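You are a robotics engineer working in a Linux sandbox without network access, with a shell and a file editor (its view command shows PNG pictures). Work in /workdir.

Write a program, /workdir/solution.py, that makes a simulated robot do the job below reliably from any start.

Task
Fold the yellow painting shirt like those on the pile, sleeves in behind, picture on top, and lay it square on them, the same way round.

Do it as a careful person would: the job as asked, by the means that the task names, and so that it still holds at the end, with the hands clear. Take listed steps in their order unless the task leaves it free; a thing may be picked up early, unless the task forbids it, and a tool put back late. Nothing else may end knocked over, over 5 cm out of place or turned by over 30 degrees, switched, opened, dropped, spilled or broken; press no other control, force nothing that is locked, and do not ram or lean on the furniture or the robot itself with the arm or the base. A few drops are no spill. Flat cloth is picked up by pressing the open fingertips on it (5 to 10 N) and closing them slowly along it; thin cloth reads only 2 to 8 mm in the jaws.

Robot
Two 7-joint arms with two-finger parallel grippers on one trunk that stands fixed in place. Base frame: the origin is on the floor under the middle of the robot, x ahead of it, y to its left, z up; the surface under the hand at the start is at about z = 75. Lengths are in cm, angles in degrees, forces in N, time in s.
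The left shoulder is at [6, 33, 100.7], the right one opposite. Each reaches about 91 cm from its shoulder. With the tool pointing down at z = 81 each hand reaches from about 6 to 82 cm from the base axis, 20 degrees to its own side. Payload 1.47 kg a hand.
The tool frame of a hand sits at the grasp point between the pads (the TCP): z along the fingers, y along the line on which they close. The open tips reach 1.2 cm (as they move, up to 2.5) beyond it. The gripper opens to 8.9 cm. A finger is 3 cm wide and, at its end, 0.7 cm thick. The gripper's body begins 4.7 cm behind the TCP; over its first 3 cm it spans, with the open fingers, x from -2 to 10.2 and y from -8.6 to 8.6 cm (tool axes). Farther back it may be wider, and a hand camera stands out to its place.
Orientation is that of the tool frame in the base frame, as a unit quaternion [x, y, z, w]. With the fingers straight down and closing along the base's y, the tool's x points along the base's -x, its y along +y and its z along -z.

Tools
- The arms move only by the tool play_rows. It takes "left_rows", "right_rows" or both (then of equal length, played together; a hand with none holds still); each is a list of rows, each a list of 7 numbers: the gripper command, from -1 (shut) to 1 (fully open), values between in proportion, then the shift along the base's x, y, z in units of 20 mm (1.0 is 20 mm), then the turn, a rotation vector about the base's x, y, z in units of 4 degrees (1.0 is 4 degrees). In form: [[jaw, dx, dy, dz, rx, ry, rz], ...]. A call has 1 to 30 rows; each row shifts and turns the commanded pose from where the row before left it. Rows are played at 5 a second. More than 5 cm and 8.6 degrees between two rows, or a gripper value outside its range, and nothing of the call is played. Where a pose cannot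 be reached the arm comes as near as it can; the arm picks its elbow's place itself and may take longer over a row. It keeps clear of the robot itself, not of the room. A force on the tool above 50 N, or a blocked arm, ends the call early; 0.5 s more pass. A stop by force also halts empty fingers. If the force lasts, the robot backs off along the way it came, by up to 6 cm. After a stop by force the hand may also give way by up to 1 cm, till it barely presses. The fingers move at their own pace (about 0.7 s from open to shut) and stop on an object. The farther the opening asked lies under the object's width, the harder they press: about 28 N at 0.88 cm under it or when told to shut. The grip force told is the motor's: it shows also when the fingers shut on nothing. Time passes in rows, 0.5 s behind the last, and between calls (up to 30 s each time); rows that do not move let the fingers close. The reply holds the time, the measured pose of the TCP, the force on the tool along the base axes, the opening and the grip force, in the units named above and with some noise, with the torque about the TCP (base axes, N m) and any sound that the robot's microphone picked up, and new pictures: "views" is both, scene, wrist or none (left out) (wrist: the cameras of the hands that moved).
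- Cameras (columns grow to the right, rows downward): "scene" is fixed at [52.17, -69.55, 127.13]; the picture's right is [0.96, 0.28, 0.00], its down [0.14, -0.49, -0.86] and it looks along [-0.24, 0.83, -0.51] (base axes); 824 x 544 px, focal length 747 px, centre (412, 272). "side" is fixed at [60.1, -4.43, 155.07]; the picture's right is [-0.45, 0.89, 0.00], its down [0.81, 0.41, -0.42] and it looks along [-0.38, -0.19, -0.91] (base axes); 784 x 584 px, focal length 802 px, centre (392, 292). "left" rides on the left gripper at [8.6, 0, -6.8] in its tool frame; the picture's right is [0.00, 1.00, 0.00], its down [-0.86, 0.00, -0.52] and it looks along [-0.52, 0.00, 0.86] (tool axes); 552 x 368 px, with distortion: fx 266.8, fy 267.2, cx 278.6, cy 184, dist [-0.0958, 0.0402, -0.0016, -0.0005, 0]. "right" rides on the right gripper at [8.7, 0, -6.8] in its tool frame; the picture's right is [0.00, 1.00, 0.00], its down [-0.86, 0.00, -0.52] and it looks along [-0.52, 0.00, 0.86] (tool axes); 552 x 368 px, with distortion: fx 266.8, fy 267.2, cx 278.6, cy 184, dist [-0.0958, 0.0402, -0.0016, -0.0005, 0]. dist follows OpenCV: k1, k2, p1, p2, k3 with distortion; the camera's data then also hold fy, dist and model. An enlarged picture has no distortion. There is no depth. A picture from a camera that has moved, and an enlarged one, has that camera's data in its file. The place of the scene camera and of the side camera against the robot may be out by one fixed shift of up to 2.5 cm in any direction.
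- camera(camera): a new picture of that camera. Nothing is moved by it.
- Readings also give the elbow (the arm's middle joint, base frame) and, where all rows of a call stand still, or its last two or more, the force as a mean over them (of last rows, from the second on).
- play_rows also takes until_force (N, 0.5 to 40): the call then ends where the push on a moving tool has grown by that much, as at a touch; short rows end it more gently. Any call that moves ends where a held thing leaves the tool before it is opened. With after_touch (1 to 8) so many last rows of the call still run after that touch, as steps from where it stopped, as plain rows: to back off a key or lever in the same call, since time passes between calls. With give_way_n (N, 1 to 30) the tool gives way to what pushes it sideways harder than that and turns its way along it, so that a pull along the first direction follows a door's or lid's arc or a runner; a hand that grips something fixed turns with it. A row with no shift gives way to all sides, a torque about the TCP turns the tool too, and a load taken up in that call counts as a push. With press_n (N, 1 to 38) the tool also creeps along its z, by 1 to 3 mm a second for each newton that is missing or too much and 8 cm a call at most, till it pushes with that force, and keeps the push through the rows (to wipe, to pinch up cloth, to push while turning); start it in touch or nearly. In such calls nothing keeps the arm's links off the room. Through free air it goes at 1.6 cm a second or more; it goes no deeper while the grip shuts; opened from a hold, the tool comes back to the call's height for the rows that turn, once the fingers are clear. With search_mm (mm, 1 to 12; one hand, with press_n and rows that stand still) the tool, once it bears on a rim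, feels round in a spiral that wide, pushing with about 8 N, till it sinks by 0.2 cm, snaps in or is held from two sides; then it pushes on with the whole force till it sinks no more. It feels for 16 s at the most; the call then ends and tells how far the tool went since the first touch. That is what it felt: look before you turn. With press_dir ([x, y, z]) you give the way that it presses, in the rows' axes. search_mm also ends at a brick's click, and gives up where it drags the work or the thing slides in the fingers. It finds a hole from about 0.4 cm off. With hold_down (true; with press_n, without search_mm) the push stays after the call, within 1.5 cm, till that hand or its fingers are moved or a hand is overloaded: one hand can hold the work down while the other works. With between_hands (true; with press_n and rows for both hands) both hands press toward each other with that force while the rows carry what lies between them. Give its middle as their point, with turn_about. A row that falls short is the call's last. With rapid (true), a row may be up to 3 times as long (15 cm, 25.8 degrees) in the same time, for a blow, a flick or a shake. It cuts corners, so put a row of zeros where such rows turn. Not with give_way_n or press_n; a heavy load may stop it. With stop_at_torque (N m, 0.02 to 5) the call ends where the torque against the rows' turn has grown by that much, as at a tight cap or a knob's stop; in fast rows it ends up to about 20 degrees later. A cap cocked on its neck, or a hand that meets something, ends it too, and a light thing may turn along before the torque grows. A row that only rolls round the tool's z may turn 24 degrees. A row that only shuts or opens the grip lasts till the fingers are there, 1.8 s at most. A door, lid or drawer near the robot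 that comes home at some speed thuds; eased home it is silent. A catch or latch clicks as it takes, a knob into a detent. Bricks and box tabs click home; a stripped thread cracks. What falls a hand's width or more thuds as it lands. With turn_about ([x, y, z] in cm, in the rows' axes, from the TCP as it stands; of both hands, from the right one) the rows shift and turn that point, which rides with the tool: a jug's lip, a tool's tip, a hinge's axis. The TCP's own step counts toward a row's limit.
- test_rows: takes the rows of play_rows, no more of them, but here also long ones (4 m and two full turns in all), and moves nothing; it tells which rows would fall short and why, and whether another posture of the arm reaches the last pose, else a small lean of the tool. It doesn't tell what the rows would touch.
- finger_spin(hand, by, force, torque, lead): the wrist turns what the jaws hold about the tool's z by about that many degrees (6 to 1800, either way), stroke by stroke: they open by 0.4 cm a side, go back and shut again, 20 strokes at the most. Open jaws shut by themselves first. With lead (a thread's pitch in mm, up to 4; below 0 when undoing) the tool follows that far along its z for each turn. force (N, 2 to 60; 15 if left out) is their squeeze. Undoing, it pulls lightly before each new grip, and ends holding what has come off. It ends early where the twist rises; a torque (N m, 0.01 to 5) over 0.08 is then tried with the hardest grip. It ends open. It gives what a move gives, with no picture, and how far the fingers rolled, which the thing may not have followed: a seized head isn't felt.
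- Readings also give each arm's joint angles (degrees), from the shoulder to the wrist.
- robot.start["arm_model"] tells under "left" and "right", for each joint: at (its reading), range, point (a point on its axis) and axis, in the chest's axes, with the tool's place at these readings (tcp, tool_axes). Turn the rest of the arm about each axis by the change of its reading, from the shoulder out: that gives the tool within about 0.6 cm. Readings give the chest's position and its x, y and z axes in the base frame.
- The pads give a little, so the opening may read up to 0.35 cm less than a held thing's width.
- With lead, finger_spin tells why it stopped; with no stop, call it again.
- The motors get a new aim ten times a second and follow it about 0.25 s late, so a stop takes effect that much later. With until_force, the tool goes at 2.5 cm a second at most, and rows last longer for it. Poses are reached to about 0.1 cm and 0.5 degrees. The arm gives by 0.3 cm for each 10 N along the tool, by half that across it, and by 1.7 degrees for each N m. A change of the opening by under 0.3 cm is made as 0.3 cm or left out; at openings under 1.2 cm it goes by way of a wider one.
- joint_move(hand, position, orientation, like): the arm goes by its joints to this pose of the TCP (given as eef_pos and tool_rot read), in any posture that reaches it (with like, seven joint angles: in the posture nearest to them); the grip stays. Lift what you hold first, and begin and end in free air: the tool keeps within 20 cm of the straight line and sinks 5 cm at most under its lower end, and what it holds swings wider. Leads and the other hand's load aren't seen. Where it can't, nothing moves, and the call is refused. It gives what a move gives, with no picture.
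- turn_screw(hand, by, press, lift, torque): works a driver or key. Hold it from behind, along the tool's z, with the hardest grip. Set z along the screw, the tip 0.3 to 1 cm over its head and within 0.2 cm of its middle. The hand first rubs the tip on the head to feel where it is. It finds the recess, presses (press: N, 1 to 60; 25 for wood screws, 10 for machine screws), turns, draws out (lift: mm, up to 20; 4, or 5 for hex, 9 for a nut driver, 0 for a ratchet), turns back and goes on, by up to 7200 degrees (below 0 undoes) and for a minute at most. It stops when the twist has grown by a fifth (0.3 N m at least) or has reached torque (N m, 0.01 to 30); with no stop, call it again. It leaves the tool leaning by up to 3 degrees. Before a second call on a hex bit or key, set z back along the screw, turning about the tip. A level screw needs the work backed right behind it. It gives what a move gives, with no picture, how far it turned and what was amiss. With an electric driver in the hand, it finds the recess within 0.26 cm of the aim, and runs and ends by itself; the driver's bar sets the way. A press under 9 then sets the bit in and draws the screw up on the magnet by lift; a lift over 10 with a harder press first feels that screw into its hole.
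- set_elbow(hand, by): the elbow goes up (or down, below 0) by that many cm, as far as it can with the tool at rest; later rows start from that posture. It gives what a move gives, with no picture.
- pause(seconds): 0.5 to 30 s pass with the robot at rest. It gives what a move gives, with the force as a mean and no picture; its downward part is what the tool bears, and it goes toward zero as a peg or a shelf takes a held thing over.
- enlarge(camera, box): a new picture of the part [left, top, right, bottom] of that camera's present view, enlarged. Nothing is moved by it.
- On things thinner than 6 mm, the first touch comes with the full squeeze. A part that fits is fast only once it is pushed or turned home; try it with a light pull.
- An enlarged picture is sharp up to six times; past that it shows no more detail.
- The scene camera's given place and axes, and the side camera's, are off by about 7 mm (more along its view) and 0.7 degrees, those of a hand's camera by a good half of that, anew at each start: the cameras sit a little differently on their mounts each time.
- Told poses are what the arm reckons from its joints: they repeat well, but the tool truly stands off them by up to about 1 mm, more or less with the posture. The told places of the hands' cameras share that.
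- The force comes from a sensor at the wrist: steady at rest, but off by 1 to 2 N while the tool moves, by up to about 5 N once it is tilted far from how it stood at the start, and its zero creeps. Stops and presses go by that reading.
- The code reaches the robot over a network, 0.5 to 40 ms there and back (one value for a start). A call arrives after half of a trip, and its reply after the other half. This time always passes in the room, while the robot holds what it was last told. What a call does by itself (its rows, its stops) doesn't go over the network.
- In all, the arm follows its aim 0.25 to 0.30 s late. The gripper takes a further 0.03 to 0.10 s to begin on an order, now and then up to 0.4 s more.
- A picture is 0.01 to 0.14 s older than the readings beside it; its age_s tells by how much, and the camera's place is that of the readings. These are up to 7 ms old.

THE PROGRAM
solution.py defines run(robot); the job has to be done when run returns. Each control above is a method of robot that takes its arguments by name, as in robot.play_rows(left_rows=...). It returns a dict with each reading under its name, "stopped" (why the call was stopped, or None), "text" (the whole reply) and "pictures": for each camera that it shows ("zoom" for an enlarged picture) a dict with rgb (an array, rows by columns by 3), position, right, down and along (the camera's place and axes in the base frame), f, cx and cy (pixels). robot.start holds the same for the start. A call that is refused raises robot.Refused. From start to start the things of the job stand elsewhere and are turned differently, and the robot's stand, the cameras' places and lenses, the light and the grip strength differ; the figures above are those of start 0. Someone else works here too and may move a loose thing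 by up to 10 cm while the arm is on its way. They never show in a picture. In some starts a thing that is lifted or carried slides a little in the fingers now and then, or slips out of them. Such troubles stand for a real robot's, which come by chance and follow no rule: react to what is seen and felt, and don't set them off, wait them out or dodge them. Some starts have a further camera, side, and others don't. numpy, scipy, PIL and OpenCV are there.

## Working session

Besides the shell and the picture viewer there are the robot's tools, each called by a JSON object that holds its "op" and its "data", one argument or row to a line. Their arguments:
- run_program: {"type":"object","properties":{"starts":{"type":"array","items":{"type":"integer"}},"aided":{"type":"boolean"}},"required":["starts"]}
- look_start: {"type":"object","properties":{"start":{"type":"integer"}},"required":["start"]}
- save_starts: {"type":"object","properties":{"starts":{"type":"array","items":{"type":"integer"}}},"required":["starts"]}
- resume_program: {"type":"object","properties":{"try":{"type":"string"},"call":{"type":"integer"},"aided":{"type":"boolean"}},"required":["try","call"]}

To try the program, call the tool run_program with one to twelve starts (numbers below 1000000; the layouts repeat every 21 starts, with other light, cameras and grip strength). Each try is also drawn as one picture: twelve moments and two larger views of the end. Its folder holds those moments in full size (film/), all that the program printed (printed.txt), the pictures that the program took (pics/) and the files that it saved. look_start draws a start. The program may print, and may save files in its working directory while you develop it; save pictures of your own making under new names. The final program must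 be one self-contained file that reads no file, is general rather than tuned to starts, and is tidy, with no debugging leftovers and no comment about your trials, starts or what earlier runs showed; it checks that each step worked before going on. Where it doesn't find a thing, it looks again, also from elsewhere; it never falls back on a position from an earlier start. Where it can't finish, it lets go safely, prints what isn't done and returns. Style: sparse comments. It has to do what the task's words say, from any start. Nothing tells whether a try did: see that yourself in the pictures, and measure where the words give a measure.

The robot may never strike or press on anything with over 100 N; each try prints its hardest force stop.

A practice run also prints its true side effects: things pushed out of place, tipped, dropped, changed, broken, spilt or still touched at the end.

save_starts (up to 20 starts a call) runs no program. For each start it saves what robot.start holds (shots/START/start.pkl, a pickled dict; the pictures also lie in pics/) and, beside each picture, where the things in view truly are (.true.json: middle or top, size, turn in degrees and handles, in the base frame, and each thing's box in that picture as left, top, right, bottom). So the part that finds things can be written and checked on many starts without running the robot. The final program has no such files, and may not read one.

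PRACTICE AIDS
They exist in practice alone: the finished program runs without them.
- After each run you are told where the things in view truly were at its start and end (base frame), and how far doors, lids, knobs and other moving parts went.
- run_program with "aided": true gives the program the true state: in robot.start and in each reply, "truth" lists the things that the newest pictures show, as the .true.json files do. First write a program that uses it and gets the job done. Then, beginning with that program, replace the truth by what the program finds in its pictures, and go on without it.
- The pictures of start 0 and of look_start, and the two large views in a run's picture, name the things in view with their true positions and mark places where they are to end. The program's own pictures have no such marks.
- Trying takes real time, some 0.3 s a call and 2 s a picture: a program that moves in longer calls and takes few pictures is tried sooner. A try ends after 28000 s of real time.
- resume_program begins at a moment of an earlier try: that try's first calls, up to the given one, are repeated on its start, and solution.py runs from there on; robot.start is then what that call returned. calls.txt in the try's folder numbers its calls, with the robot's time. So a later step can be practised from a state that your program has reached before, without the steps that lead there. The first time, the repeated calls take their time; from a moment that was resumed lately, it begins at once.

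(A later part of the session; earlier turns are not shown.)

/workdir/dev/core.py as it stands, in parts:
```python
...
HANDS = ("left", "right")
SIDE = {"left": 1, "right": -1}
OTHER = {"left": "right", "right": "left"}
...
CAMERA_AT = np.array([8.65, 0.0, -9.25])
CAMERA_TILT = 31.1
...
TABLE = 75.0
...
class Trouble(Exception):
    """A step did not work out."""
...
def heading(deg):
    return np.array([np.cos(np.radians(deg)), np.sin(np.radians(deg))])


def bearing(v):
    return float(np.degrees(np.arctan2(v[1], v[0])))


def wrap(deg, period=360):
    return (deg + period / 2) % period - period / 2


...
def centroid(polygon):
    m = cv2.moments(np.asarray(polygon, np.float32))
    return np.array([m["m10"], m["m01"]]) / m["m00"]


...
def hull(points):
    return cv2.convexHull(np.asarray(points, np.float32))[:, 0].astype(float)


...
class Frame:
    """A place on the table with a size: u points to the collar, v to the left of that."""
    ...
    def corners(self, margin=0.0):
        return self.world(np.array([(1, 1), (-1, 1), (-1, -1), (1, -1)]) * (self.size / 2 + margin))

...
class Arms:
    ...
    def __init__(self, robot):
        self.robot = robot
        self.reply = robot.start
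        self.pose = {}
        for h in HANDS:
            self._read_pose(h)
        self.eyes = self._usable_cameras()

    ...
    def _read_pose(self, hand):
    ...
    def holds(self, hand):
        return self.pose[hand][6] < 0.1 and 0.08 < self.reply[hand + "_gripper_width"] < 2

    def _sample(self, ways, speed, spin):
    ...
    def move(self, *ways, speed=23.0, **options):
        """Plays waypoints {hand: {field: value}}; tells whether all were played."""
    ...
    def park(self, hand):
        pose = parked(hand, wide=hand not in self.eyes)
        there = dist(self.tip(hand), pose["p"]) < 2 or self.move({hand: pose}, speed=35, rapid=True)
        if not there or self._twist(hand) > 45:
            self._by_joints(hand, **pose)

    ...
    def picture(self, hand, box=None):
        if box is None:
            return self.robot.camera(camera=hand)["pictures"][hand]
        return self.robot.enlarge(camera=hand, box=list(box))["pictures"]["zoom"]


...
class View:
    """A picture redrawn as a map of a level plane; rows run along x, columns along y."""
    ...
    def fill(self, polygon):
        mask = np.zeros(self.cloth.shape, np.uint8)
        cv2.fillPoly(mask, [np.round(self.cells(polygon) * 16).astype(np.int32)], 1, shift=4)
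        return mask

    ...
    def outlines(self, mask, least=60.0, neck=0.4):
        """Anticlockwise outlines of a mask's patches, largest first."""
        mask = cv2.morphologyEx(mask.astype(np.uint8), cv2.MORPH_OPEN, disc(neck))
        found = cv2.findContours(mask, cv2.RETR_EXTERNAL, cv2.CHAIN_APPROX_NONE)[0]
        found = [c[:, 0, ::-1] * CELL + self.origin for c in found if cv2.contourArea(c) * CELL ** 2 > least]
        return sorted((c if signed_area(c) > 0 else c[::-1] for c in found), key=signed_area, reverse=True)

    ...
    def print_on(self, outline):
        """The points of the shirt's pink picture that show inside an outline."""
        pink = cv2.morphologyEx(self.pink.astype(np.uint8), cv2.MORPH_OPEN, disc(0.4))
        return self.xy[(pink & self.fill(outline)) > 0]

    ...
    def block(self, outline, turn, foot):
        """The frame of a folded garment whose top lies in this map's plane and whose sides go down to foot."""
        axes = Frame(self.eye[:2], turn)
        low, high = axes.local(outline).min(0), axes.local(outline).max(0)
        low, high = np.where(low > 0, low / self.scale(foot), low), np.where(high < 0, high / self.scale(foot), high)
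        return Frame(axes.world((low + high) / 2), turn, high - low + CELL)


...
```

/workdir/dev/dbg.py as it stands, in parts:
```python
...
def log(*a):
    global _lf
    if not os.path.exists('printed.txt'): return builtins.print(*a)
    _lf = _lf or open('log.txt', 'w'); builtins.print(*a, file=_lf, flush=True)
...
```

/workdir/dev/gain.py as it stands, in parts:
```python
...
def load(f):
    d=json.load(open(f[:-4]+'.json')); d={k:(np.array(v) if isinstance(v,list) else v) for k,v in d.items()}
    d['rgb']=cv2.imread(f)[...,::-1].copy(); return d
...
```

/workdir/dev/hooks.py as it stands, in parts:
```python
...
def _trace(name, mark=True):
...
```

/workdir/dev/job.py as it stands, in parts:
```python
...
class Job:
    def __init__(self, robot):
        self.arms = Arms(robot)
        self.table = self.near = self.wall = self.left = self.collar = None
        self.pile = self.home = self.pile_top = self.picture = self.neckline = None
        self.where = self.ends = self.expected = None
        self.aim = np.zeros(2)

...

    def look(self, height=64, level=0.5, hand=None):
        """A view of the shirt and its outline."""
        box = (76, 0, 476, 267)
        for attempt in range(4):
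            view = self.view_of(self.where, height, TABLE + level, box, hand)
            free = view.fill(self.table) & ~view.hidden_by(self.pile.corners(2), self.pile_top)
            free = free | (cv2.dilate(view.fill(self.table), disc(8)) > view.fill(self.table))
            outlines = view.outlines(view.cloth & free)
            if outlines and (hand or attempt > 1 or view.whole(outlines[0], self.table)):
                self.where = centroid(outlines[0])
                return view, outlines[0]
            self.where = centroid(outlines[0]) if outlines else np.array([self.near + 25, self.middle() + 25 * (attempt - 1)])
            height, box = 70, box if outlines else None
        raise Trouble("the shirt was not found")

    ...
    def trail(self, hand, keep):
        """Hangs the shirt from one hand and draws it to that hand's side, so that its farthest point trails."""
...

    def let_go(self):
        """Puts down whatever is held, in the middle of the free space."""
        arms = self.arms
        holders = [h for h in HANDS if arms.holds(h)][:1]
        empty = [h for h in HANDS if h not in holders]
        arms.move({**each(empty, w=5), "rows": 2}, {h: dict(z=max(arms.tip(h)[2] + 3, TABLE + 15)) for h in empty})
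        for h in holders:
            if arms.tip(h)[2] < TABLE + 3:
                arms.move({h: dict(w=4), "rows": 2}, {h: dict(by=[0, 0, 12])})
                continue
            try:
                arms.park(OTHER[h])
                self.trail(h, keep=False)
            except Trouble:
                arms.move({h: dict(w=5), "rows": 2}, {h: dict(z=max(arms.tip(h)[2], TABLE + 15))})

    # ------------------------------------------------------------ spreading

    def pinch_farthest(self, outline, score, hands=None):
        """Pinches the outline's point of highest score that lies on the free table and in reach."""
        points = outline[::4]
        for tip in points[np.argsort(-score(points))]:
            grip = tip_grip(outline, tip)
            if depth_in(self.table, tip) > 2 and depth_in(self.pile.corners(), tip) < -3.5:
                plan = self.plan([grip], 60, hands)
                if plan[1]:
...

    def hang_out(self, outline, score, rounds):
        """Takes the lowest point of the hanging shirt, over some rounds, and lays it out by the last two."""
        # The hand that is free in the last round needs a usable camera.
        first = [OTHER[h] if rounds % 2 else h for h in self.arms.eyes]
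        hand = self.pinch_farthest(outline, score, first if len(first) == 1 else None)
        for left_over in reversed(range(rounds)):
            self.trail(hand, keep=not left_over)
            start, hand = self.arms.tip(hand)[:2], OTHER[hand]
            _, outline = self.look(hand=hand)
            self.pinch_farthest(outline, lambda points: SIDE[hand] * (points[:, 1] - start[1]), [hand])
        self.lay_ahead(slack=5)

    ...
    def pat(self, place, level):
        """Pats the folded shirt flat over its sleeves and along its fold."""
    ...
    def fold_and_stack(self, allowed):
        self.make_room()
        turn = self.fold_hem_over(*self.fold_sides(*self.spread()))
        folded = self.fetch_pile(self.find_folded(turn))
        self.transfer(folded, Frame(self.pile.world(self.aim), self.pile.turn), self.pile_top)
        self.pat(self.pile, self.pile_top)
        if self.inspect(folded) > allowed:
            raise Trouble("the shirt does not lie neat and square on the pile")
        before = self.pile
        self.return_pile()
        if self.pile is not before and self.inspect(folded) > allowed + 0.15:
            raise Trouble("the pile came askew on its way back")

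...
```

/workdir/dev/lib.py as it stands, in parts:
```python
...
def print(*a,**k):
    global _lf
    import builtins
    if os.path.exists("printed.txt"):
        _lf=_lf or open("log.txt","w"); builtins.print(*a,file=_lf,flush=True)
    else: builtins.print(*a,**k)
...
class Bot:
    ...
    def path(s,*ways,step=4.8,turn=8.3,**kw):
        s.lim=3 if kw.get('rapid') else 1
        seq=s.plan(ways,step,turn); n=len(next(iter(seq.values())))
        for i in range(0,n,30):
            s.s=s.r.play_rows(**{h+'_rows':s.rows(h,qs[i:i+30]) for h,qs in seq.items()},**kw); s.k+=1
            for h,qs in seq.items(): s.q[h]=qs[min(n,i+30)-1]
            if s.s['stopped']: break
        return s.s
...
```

View /workdir/pics/a.png

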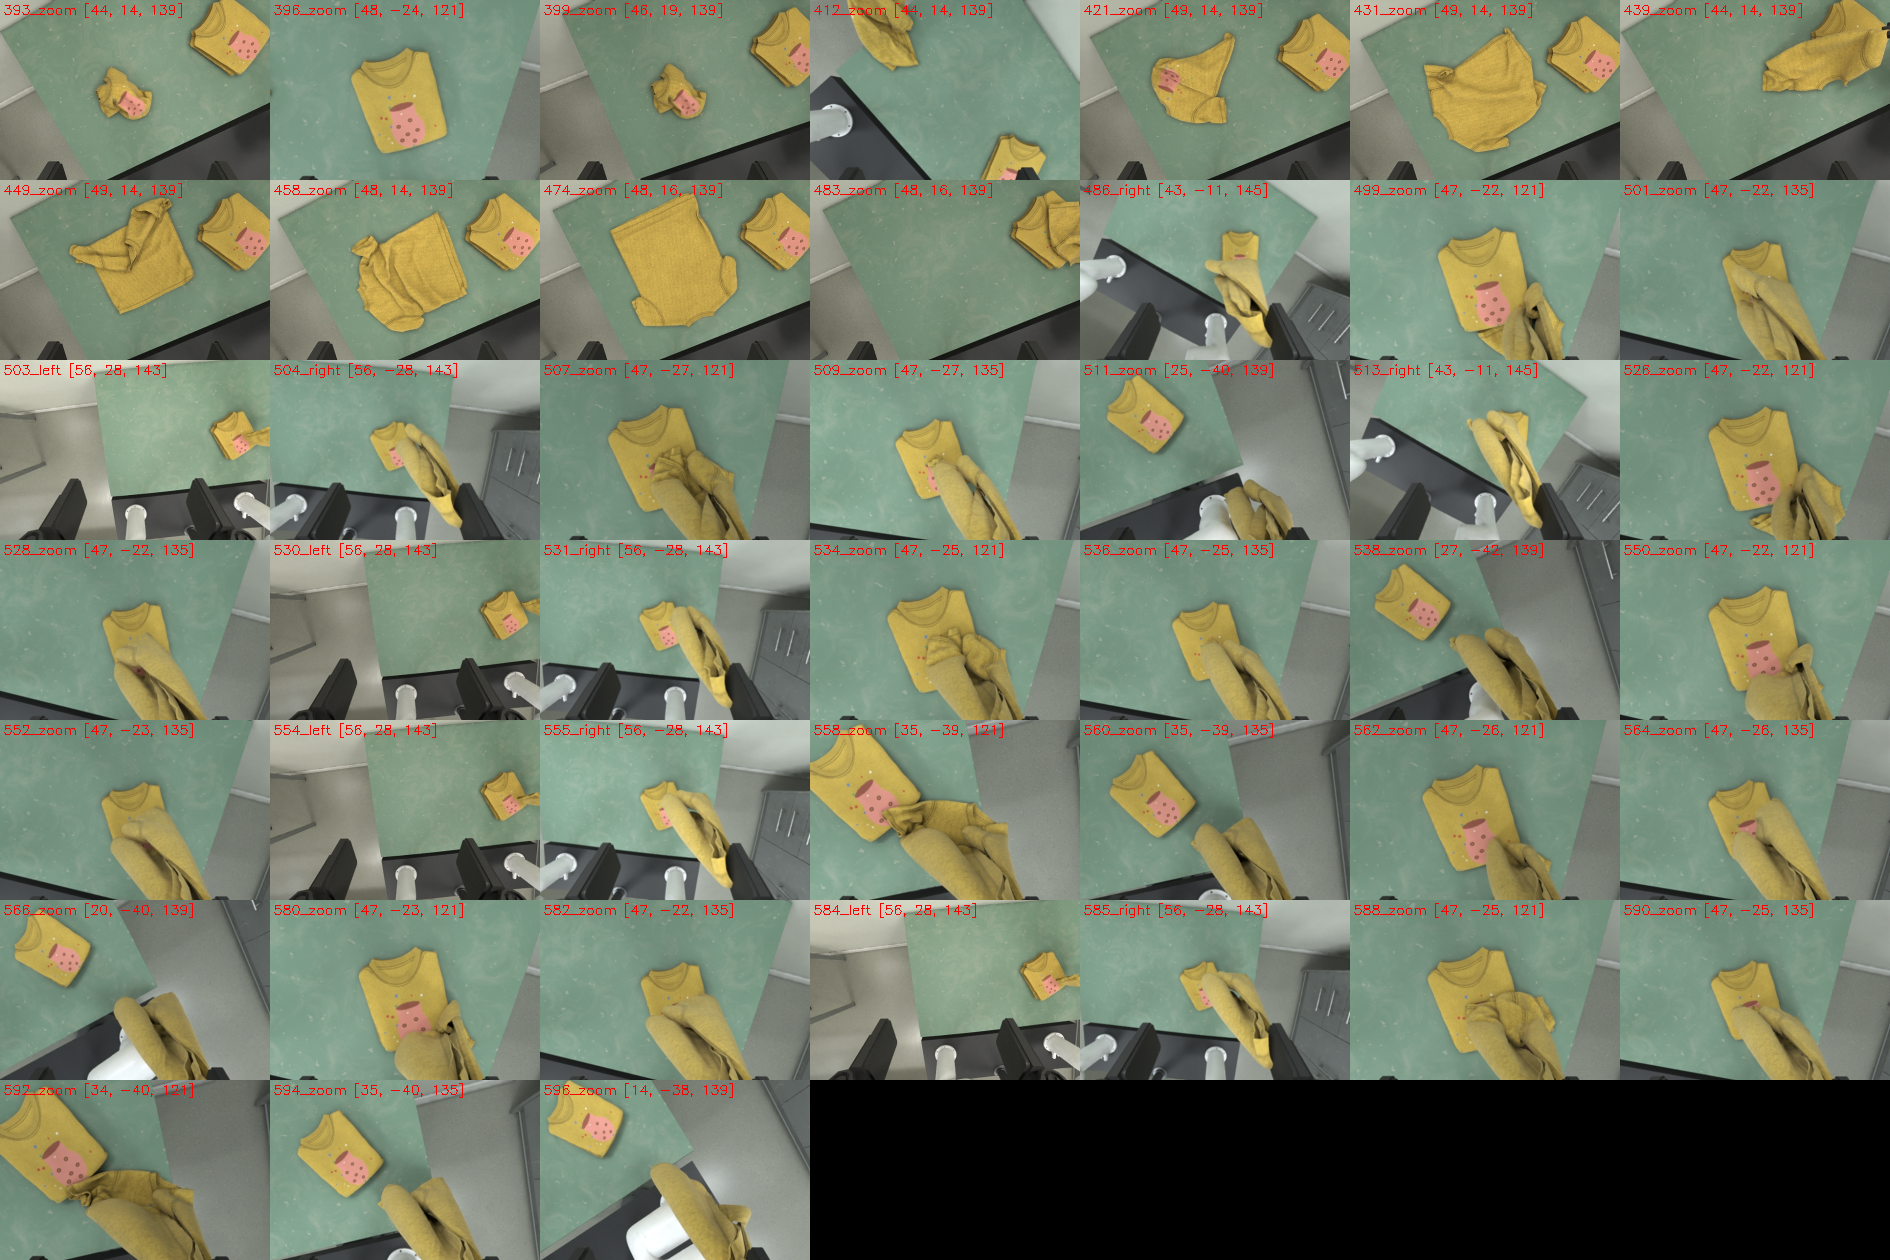

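```bash
cd /workdir; python3 - <<'E'
import cv2,numpy as np
d='runs/073_start70013/pics/'
fs=['474_zoom','486_right','504_right','513_right','671_right','740_right','768_right','776_zoom','778_zoom','780_zoom','794_zoom','797_zoom']
ims=[]
for f in fs:
    im=cv2.resize(cv2.imread(d+f+'.png'),(480,320)); cv2.putText(im,f,(3,14),0,0.5,(0,0,255),1); ims.append(im)
cv2.imwrite('pics/a.png',np.vstack([np.hstack(ims[i:i+4]) for i in range(0,12,4)]))
E
sed -n 418,441p runs/073_start70013/calls.txt | awk '{printf "%s:%s:%s ", $1,$2,substr($4,1,4)}'; echo; awk '$4=="enlarge"||$4=="camera"{n++} {print $1,$2,$4,$1+0}' runs/073_start70013/calls.txt | sed -n 690,740p | awk '{printf "%s:%s:%s ", $1,$2,substr($3,1,4)}'; ls runs/073_start70013/film; cat dev/dbg.py
```

```text
418:924.6:play 419:926.9:play 420:927.0:enla 421:930.8:play 422:932.8:play 423:935.0:play 424:938.7:play 425:943.5:play 426:946.3:play 427:949.4:play 428:952.4:play 429:952.4:enla 430:954.8:play 431:957.4:play 432:957.4:came 433:959.3:play 434:962.7:play 435:964.6:play 436:966.8:play 437:968.4:play 438:969.3:play 439:971.5:play 440:973.1:play 441:975.6:play 
690:1278.8:play 691:1278.8:enla 692:1281.5:play 693:1285.3:play 694:1287.2:play 695:1289.4:play 696:1291.0:play 697:1291.9:play 698:1293.5:play 699:1295.1:play 700:1297.6:play 701:1301.4:play 702:1302.8:play 703:1302.8:enla 704:1303.8:play 705:1303.8:enla 706:1306.2:play 707:1306.2:came 708:1306.4:came 709:1308.9:play 710:1311.2:play 711:1311.2:enla 712:1312.3:play 713:1312.3:enla 714:1313.7:play 715:1313.7:enla 716:1314.9:play 717:1314.9:enla 718:1316.5:play 719:1316.5:enla 720:1318.4:play 721:1321.7:play 722:1322.9:play 723:1325.1:play 724:1329.0:play 725:1331.0:play 726:1333.6:play 727:1334.5:play 728:1337.4:play 729:1340.9:play 730:1342.7:play 731:1344.7:play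 732:1346.0:play 733:1346.1:enla 734:1347.5:play 735:1349.1:play 736:1349.2:enla 737:1351.4:play 738:1353.4:play 739:1355.6:play 740:1359.3:play 00_0s.png
01_50s.png
02_134s.png
03_223s.png
04_349s.png
05_666s.png
06_820s.png
07_1125s.png
08_1385s.png
09_1706s.png
10_2334s.png
11_2461s.png


# ---- development hooks
import builtins, os, pickle, time, sys
np.set_printoptions(precision=1, suppress=True, linewidth=200)
_lf = None
CAP = 1100
def log(*a):
    global _lf
    if not os.path.exists('printed.txt'): return builtins.print(*a)
    _lf = _lf or open('log.txt', 'w'); builtins.print(*a, file=_lf, flush=True)
def START():
    return int(os.getcwd().split('start')[-1].split('_')[0])
class Spy:
    def __init__(s, r):
        s.r = r; s.start = r.start; s.Refused = r.Refused; s.k = 0; s.truth = r.start.get('truth'); s.t0 = time.time(); s.clock = r.start['clock']; s.last = r.start
    def __getattr__(s, name):
        f = getattr(s.r, name)
        def g(**kw):
            if s.clock > s.start['clock'] + CAP: raise RuntimeError('time cap')
            d = f(**kw); s.k += 1
            fr = sys._getframe(1); names = []
            while fr and len(names) < 4:
                if fr.f_code.co_name not in ('move', 'picture', '<dictcomp>', '<listcomp>', '<module>'): names.append(fr.f_code.co_name)
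                fr = fr.f_back
            if name in ('camera', 'enlarge'):
                p = d['pictures']['zoom' if name == 'enlarge' else kw['camera']]
                if d.get('truth'): s.truth = d['truth']
                pickle.dump({'pic': {k: v for k, v in p.items() if k != 'rgb'}, 'truth': d.get('truth'), 'by': names}, open(f'p{s.k:03d}.pkl', 'wb'))
                cv2.imwrite(f'p{s.k:03d}.jpg', p['rgb'][..., ::-1], [1, 97, cv2.IMWRITE_JPEG_SAMPLING_FACTOR, cv2.IMWRITE_JPEG_SAMPLING_FACTOR_444])
                p['k'] = s.k
            elif 'clock' in d:
                hs = [h for h in HANDS if h + '_rows' in kw] or HANDS
                n = len(kw.get(hs[0] + '_rows', []))
                txt = ''
                for h in hs:
                    e = ''
                    if h + '_rows' in kw and hasattr(s, 'last'):
                        e = f" e={np.linalg.norm(np.array(s.last[h+'_eef_pos']) + 2*np.sum(kw[h+'_rows'],0)[1:4] - d[h+'_eef_pos']):.1f}"
                    txt += f" |{h[0]} {np.array(d[h+'_eef_pos'])}{e} F{np.array(d[h+'_force'])} w={d[h+'_gripper_width']} J{np.round(d[h+'_joint angles']).astype(int).tolist()}".replace(', ', ',')
                log(f"#{s.k} {names[0]} t={d['clock']:.1f}(+{d['clock']-s.clock:.1f},{n}r) R={time.time()-s.t0:.0f}{txt}", ('STOP ' + d['stopped'][:90]) if d['stopped'] else '')
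                s.clock = d['clock']; s.last = d
            return d
        return g
    def shirt(s):
        t = [x for x in (s.truth or []) if x['name'].startswith('yellow')]
        return t[0] if t else None
def draw(view, name, polys=(), pts=(), centre=None, half=32):
    im = np.ascontiguousarray(view.rgb[..., ::-1]).copy()
    cols = [(255, 0, 255), (255, 80, 0), (0, 0, 255), (255, 255, 255), (0, 0, 0)]
    for i, p in enumerate(polys): cv2.polylines(im, [np.round(view.cells(np.asarray(p)[:, :2]) * 16).astype(np.int32)], True, cols[i % 5], 1, cv2.LINE_AA, 4)
    for i, p in enumerate(pts): cv2.circle(im, tuple(np.round(view.cells(np.asarray(p)[:2])).astype(int).tolist()), 3, cols[i % 5], -1)
    c = view.cells(centre) if centre is not None else np.array(im.shape[:2]) / 2
    n = int(2 * half / CELL)
    im = cv2.getRectSubPix(im, (n, n), (float(c[0]), float(c[1])))[::-1, ::-1]
    if name: cv2.imwrite(name + '.jpg', im, [1, 92])
    return np.ascontiguousarray(im)
def loadpic(f):
    d = pickle.load(open(f + '.pkl', 'rb')); d['pic']['rgb'] = cv2.imread(f + '.jpg')[..., ::-1].copy(); return d
def guarded(f):
    def run(robot):
        import traceback
        try: f(Spy(robot))
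        except Exception as e:
            log(traceback.format_exc()); builtins.print('EXC', repr(e)[:100])
    return run
```

View /workdir/pics/a.png

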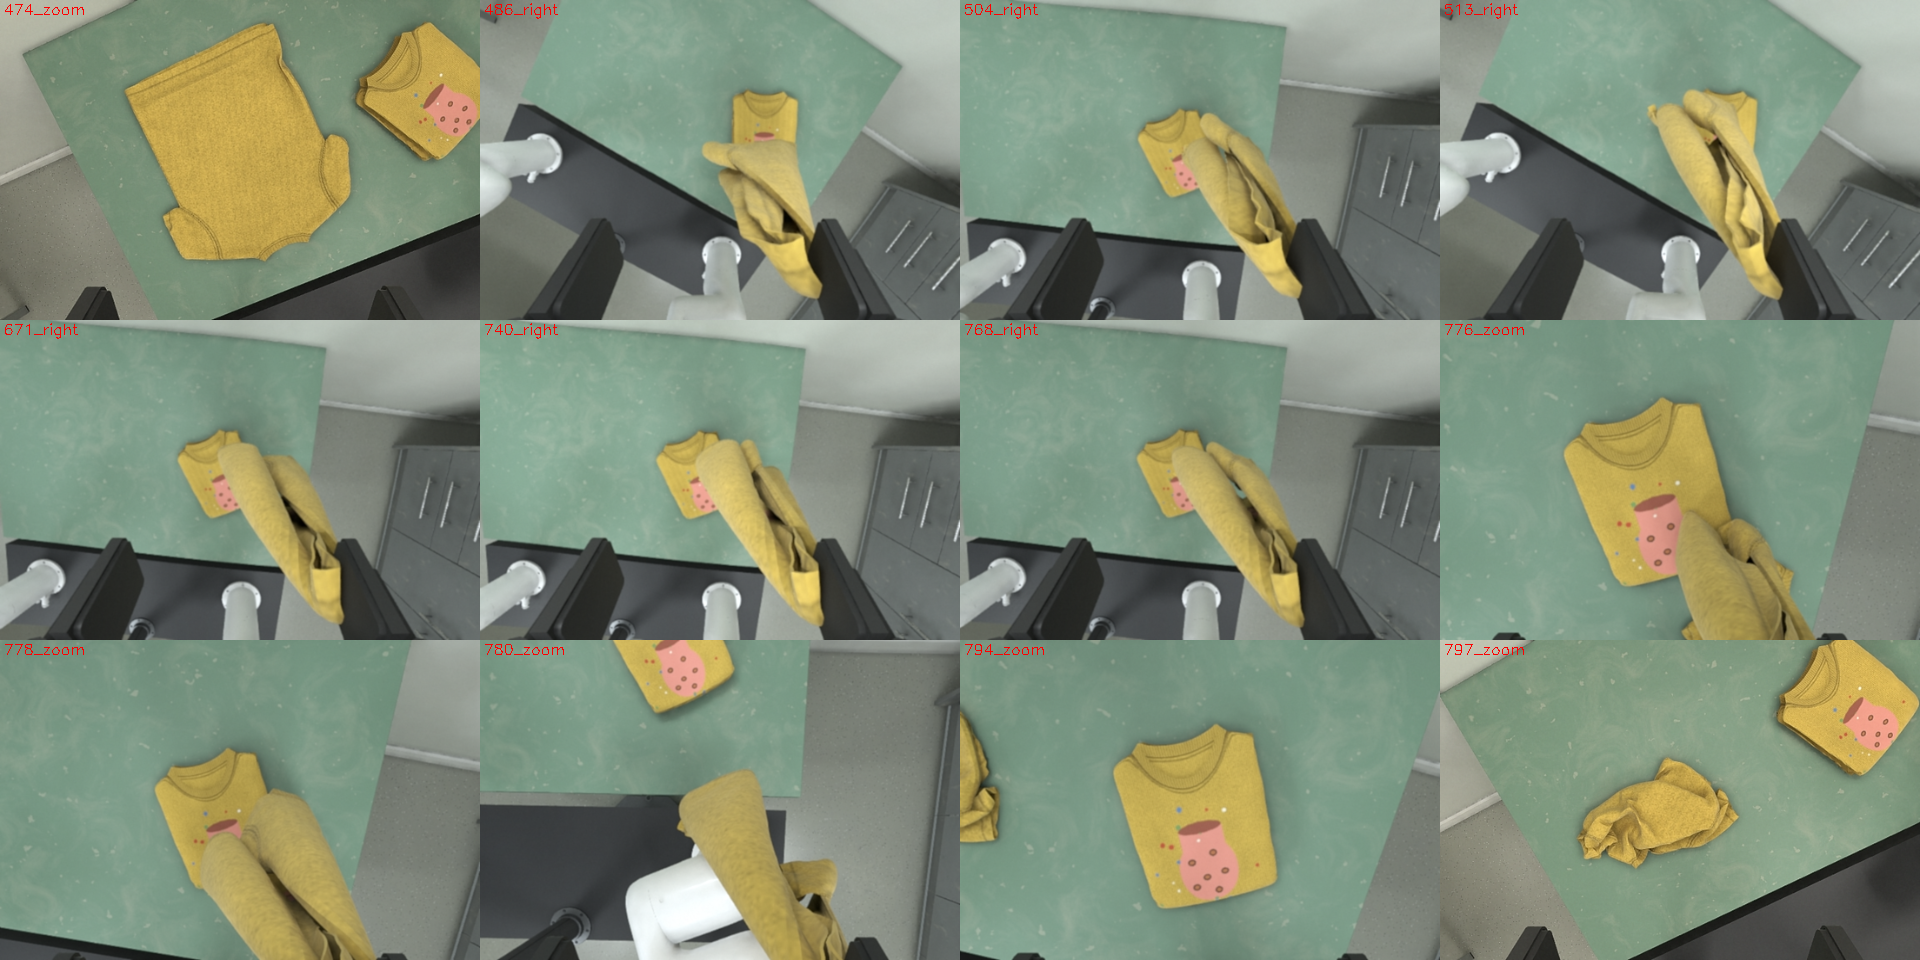

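```bash
cd /workdir; cat dev/build.sh dev/final.sh; cat dev/main.py | head -60; cp dev/core.py dev/core_v8.py; cp dev/job.py dev/job_v8.py
cat > dev/snagtest.py <<'E'
import sys,json,glob; sys.path.insert(0,'/workdir')
exec(open('/workdir/dev/final_071.py').read())
def ld(f):
    p=json.load(open(f[:-4]+'.json')); p={k:(np.array(v) if isinstance(v,list) else v) for k,v in p.items()}; p['rgb']=cv2.imread(f)[...,::-1].copy(); return p
def tip_of(p):
    y=p['right']; c,s=np.cos(np.radians(CAMERA_TILT)),np.sin(np.radians(CAMERA_TILT))
    z=c*p['along']-s*p['down']; x=-s*p['along']-c*p['down']
    return p['position']-CAMERA_AT[0]*x-CAMERA_AT[2]*z
if __name__=='__main__':
  out=[]
  for f in sorted(glob.glob('/workdir/runs/07[0-3]*/pics/*_left.png')+glob.glob('/workdir/runs/07[0-3]*/pics/*_right.png')):
    if int(f.split('/')[-1].split('_')[0])<3: continue
    p=ld(f); t=tip_of(p); v=View(p,t,t[2]-1,3)
    out.append((round(float(v.cloth.mean()),2),f[14:]))
  print(len(out)); print(sorted(out,reverse=True)[:24])
E
python3 dev/snagtest.py
```

```text
cd /workdir; cat dev/core.py dev/job.py dev/dbg.py dev/hooks.py dev/${1:-main}.py > solution.py
cd /workdir; (cat dev/core.py dev/job.py; printf '\n\ndef run(robot):\n    Job(robot).run()\n') > solution.py

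@guarded
def run(robot):
    Job(robot).run()
120
[(0.56, '073_start70013/pics/768_right.png'), (0.56, '073_start70013/pics/740_right.png'), (0.56, '073_start70013/pics/614_right.png'), (0.55, '073_start70013/pics/642_right.png'), (0.55, '073_start70013/pics/585_right.png'), (0.55, '073_start70013/pics/555_right.png'), (0.55, '073_start70013/pics/504_right.png'), (0.54, '073_start70013/pics/711_right.png'), (0.54, '073_start70013/pics/691_right.png'), (0.54, '073_start70013/pics/671_right.png'), (0.49, '073_start70013/pics/531_right.png'), (0.4, '073_start70013/pics/486_right.png'), (0.38, '072_start418/pics/005_right.png'), (0.38, '070_start0/pics/008_left.png'), (0.34, '073_start70013/pics/513_right.png'), (0.31, '073_start500011/pics/005_right.png'), (0.31, '070_start169/pics/005_right.png'), (0.3, '073_start900019/pics/005_right.png'), (0.3, '071_start400/pics/005_right.png'), (0.28, '070_start8/pics/008_left.png'), (0.26, '073_start127/pics/008_left.png'), (0.26, '072_start406/pics/005_right.png'), (0.26, '070_start127/pics/008_left.png'), (0.25, '072_start408/pics/005_right.png')]
```

```bash
cd /workdir; cat > dev/snagtest2.py <<'E'
exec(open('/workdir/dev/snagtest.py').read().split("if __name__")[0])
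out=[];seen=set()
for f in sorted(glob.glob('/workdir/runs/0[4-7]*/pics/000_left.png')+glob.glob('/workdir/runs/0[4-7]*/pics/000_right.png')+glob.glob('/workdir/shots/*/pics/000_left.png')+glob.glob('/workdir/shots/*/pics/000_right.png')):
    key=(f.split('/')[3].split('start')[-1],f[-8:])
    if key in seen: continue
    seen.add(key)
    p=ld(f); t=tip_of(p); v=View(p,t,t[2]-1,3)
    out.append((round(float(v.cloth.mean()),2),t.round().tolist(),f[9:]))
print(len(out)); 
for o in sorted(out,reverse=True)[:8]: print(o)
o2=[o for o in out if o[1][0]<44]; print(len(o2))
for o in sorted(o2,reverse=True)[:8]: print(o)
E
python3 dev/snagtest2.py; cat dev/hooks.py | head -70
```

```text
454
(0.74, [42.0, 34.0, 100.0], 'runs/070_start10/pics/000_left.png')
(0.72, [46.0, -4.0, 98.0], 'shots/5022/pics/000_right.png')
(0.71, [49.0, -1.0, 104.0], 'runs/048_start24/pics/000_right.png')
(0.67, [46.0, -2.0, 106.0], 'runs/063_start129/pics/000_right.png')
(0.67, [44.0, -37.0, 100.0], 'runs/072_start412/pics/000_right.png')
(0.65, [46.0, -0.0, 102.0], 'runs/071_start402/pics/000_right.png')
(0.64, [46.0, 0.0, 105.0], 'runs/071_start444/pics/000_right.png')
(0.64, [46.0, -37.0, 101.0], 'shots/160/pics/000_right.png')
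270
(0.74, [42.0, 34.0, 100.0], 'runs/070_start10/pics/000_left.png')
(0.61, [41.0, 38.0, 102.0], 'runs/071_start444/pics/000_left.png')
(0.59, [38.0, -26.0, 103.0], 'shots/67/pics/000_right.png')
(0.55, [43.0, -47.0, 99.0], 'runs/048_start23/pics/000_right.png')
(0.53, [35.0, -30.0, 109.0], 'shots/163/pics/000_right.png')
(0.52, [39.0, -31.0, 106.0], 'runs/049_start34/pics/000_right.png')
(0.5, [40.0, -23.0, 102.0], 'runs/062_start118/pics/000_right.png')
(0.5, [39.0, 2.0, 108.0], 'runs/051_start45/pics/000_right.png')

def _rgb(view):
    uv = project(view.pic, np.dstack([view.xy, np.full(view.xy.shape[:2], view.height)])).astype(np.float32)
    view.rgb = cv2.remap(view.pic['rgb'], uv[..., 0], uv[..., 1], cv2.INTER_CUBIC)
    return view
def _fmt(x):
    if isinstance(x, Frame): return f"F({x.origin},{x.turn:.0f},{x.size})"
    if isinstance(x, np.ndarray) and x.size > 8: return '..'
    if isinstance(x, (list, tuple)): return '(' + ','.join(_fmt(y) for y in x) + ')'
    if isinstance(x, dict): return '{' + ','.join(f'{k}:{_fmt(y)}' for k, y in x.items()) + '}'
    if isinstance(x, (float, np.floating)): return f'{x:.2f}' if abs(x) < 3 else f'{x:.1f}'
    if callable(x) or isinstance(x, View): return '..'
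    return str(x)
_S = dict(n=0, last='start', job=None)
def _trace(name, mark=True):
    f = getattr(Job, name)
    def g(self, *a, **k):
        _S['job'] = self
        log('>>', name, 'call', self.arms.robot.k, _fmt(a)[:260])
        if mark: _S['last'] = name
        try: r = f(self, *a, **k)
        except Trouble as t:
            if not getattr(t, 'told', 0): log('!! TROUBLE', name, t); t.told = 1
            raise
        if name in ('find_pile', 'measure_pile', 'feel_height', 'find_folded', 'inspect'): log('<<', name, _fmt(r), _fmt(self.pile), [(t['centre'], t['yaw'] + 90) for t in (self.arms.robot.truth or []) if t['name'].startswith('folded')])
        if name == 'survey': log('<< table', _fmt((self.near, self.wall, self.left)))
        return r
    setattr(Job, name, g)
for _n in 'make_room push hang_out lay_by_sleeves clear_pile heap lay_by_hem let_go fold_sides fold_in fold_hem_over transfer pat'.split(): _trace(_n)
for _n in 'survey find_pile measure_pile follow_pile inspect feel_height find_folded pinch lay fetch_pile return_pile spread'.split(): _trace(_n, False)
_view_of = Job.view_of
def view_of(self, where, height, level, box, hand=None):
    v = _view_of(self, where, height, level, box, hand); _S['n'] += 1
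    t = self.arms.robot.shirt(); by = sys._getframe(1).f_code.co_name
    _S['name'] = f"v{_S['n']:02d}_{'P' if by == 'sight' else ''}{_S['last']}"; _S['pts'] = t['own_corners'] + [t['neck']] if t else []
    _S['where'] = np.array(where); _S['half'] = 20 if height < 50 else 33
    draw(_rgb(v), _S['name'], [], _S['pts'], where, _S['half'])
    pickle.dump((where, level), open(f"w{self.arms.robot.k:03d}.pkl", 'wb'))
    log('LOOK', _S['name'], 'call', self.arms.robot.k, t and ' '.join(f'{k}={t[k]}'.replace(' ', '') for k in t if k not in ('name', 'box', 'centre')))
    return v
Job.view_of = view_of
_find_hem = find_hem
def find_hem(view, outline, expected):
    hem = _find_hem(view, outline, expected); cuffs = find_cuffs(view, outline)[:1]
    draw(view, _S['name'], ([hem.world([(17, HEM / 2), (0, HEM / 2), (0, -HEM / 2), (17, -HEM / 2)])] if hem else []) + [c + 2 * heading(np.arange(0, 360, 30)).T for c in cuffs], _S['pts'], _S['where'], 33)
    log('HEM', _fmt(hem), 'H' if hem else 'c' if cuffs else '-', 'area', round(signed_area(outline)), 'pink', round(len(view.print_on(outline)) * CELL ** 2), 'flat', bool(hem and lies_flat(hem, outline)))
    if hem:
        p = hem.local(outline)
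        log('   ', _fmt([[side_at(p, u, s, 0.5) for u in range(4, 21, 4)] + [side_at(p, 32, s, 7)] + [end_at(p, s * v, 1) for v in (5, 11)] for s in (1, -1)]))
    return hem
_fco = Job.fold_hem_over
def fco(self, shirt, outline):
    p = shirt.local(outline)
    log('STRIP', ' '.join(f"{k}:{-side_at(p, k, -1, .6):.1f}/{side_at(p, k, 1, .6):.1f}" for k in range(2, 41, 4)), 'u', p[:, 0].min().round(1), p[:, 0].max().round(1))
    return _fco(self, shirt, outline)
Job.fold_hem_over = fco

def restore(robot, run):
    import re
    job = Job(robot); txt = open(f'/workdir/runs/{run}_start{START()}/log.txt').read()
    job.near, job.wall, job.left = map(float, re.search(r'<< table \((.*)\)', txt)[1].split(','))
    job.table = np.array([(job.near, job.left - 96), (job.wall, job.left - 96), (job.wall, job.left), (job.near, job.left)])
    job.collar = float(np.clip(job.near + 2, 27, 36))
    fr = lambda m: Frame(np.array(m[0].split(), float), float(m[1]), np.array(m[2].split(), float))
    ps = re.findall(r'<< find_pile True F\(\[(.*?)\],(.*?),\[(.*?)\]', txt.split('>> spread')[0])
    job.home, job.pile, job.pile_top = fr(ps[0]), fr(ps[-1]), 79.2
    job.size = job.home.size - 0.3
    job.where = np.array([job.collar + 22, job.line()])
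    return job
```

```bash
cd /workdir; python3 - <<'E'
c=open('dev/core.py').read(); j=open('dev/job.py').read()
def rep(s,a,b):
    assert s.count(a)==1,(s.count(a),a); return s.replace(a,b)
c=rep(c,"""        self.pose = {}
        for h in HANDS:
            self._read_pose(h)
""","""        self.pose, self.hooked = {}, None
        for h in HANDS:
            self._read_pose(h)
""")
c=rep(c,"""        return self.pose[hand][6] < 0.1 and 0.08 < self.reply[hand + "_gripper_width"] < 2
""","""        return hand == self.hooked or (self.pose[hand][6] < 0.1 and 0.08 < self.reply[hand + "_gripper_width"] < 2)

    def snagged(self):
        \"\"\"The hand to whose open fingers cloth clings, if any; behind parked fingers its camera sees no table.\"\"\"
        for hand in HANDS:
            self.park(hand)
            tip, az = self.tip(hand), self.pose[hand][3]
            view = View(self.picture(hand), tip, tip[2], 8)
            jaws = view.fill(Frame(tip[:2] - heading(az), az, (6, 11)).corners())
            if view.cloth[jaws > 0].mean() > 0.05:
                return hand
        return None
""")
j=rep(j,"""                return view, outlines[0]
            self.where = centroid""","""                return view, outlines[0]
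            if not hand and not attempt:
                self.check_fingers()
            self.where = centroid""")
j=rep(j,"""    def look(self, height=64""","""    def check_fingers(self):
        if self.arms.snagged():
            raise Trouble("the shirt clings to a finger")

    def look(self, height=64""")
j=rep(j,"""    def let_go(self):
        \"\"\"Puts down whatever""","""    def put_down(self):
        \"\"\"Puts down whatever""")
j=rep(j,"""    # ------------------------------------------------------------ spreading
""","""    def pull_off(self, hand):
        \"\"\"Draws out the shirt that clings to one hand, and pulls it off with the other.\"\"\"
        self.arms.hooked = hand
        try:
            self.trail(hand, keep=True)
            other = self.pinch_trailing(hand)
            self.arms.move({hand: dict(by=[0, 8 * SIDE[hand], 30], lean=(0, -30 * SIDE[hand])),
                            other: dict(by=[0, 15 * SIDE[other], 4])}, speed=10)
        except Trouble:
            pass
        self.arms.hooked = None

    def let_go(self):
        self.put_down()
        for _ in range(3):
            hand = self.arms.snagged()
            if hand is None:
                return
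            self.pull_off(hand)
            self.put_down()

    # ------------------------------------------------------------ spreading
""")
j=rep(j,"""    def hang_out(self, outline""","""    def pinch_trailing(self, holder):
        \"\"\"The free hand pinches the far end of the shirt that trails from the other.\"\"\"
        hand = OTHER[holder]
        return self.pinch_farthest(self.look(hand=hand)[1], lambda points: SIDE[hand] * points[:, 1], [hand])

    def hang_out(self, outline""")
j=rep(j,"""            start, hand = self.arms.tip(hand)[:2], OTHER[hand]
            _, outline = self.look(hand=hand)
            self.pinch_farthest(outline, lambda points: SIDE[hand] * (points[:, 1] - start[1]), [hand])
""","""            hand = self.pinch_trailing(hand)
""")
j=rep(j,"""        self.pat(self.pile, self.pile_top)
""","""        self.check_fingers()
        self.pat(self.pile, self.pile_top)
""")
open('dev/core.py','w').write(c); open('dev/job.py','w').write(j)
E
cat > dev/mkstate.py <<'E'
exec(open('/workdir/dev/snagtest.py').read().split("if __name__")[0])
import pickle
d='/workdir/runs/073_start70013/pics/'
views=[View(ld(d+f),(55,0),TABLE,90) for f in ('004_left.png','005_right.png')]
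table=hull(np.vstack([c for v in views for c in v.outlines(v.table,neck=1.5)[:1]]))
p=ld(d+'396_zoom.png'); v=View(p,(52,-28),78); o=v.outlines(v.cloth)[0]; _,sides,angle=cv2.minAreaRect(np.float32(o)); pic=v.print_on(o)
turn=angle+90*round((bearing(centroid(o)-pic.mean(0))-angle)/90); b=v.block(o,wrap(turn),TABLE+.5)
print(table.min(0),table.max(0),b.origin,b.turn,b.size)
pickle.dump((table,b.origin,b.turn,b.size),open('/workdir/dev/state70013.pkl','wb'))
E
python3 dev/mkstate.py
cat > dev/m10.py <<'E'

_sn = Arms.snagged
def snagged(self):
    for hand in HANDS:
        self.park(hand); tip, az = self.tip(hand), self.pose[hand][3]
        view = View(self.picture(hand), tip, tip[2], 8); jaws = view.fill(Frame(tip[:2] - heading(az), az, (6, 11)).corners())
        log('SNAG', hand, round(float(view.cloth[jaws > 0].mean()), 3))
    return _sn(self)
Arms.snagged = snagged
for _n in 'pull_off put_down pinch_trailing trail'.split(): _trace(_n)
@guarded
def run(robot):
    job = Job.__new__(Job)
    Arms._usable_cameras = lambda self: list(HANDS)
    job.__init__(robot)
    table, o, t, s = pickle.load(open('/workdir/dev/state70013.pkl', 'rb'))
    job.table = table; (job.near, _), (job.wall, job.left) = table.min(0), table.max(0)
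    job.collar = float(np.clip(job.near - 1.5, 27, 36)); job.home = job.pile = Frame(o, t, s); job.pile_top = 79.2
    job.where = np.array([job.collar + 22, 8])
    try: job.look()
    except Trouble as e: log('T', e)
    job.let_go()
    job.look()
E
sh dev/build.sh m10; python3 -c "import ast;ast.parse(open('/workdir/solution.py').read())"
```

```text
[ 18.         -48.59999847] [85.40000153 47.20000076] [ 46.6339632  -22.38113287] 29.054616928100586 [22.77268489 18.88753895]
```

{"op": "resume_program", "data": {
  "try": "runs/073_start70013",
  "call": 426
}}

```text
start 70013: the program ran to its end; ended at 1026 s after 59 calls; force stops 2, the hardest at 55 N; side effects: smock on the floor; picture: runs/074_start70013/film.png
truly, at the start (base frame, cm): yellow painting shirt middle [45.9, 4.6, 77.6], its own corners (two of the hem, then the upper outer ends) [[47.5, 3.6, 75.1], [45.3, 9.9, 75.1], [44.0, 13.9, 75.5], [50.8, -4.0, 75.1]], the middle of its top edge [48.3, 15.8, 75.1], 24% lying open; folded painting shirt middle [46.5, -22.1, 78.1], turned -59.0 degrees; folded painting shirt middle [47.0, -21.6, 76.0], turned -61.0 degrees
truly, at the end (base frame, cm): yellow painting shirt middle [33.7, -59.8, 1.2], its own corners (two of the hem, then the upper outer ends) [[31.9, -50.3, 1.0], [49.3, -53.1, 0.2], [31.9, -40.3, 1.0], [21.4, -80.2, 1.1]], the middle of its top edge [19.5, -62.3, 0.2], 50% lying open; folded painting shirt middle [47.2, -23.0, 78.1], turned -61.0 degrees; folded painting shirt middle [47.8, -22.7, 76.0], turned -63.0 degrees
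EXC Trouble('the shirt was not found')
```

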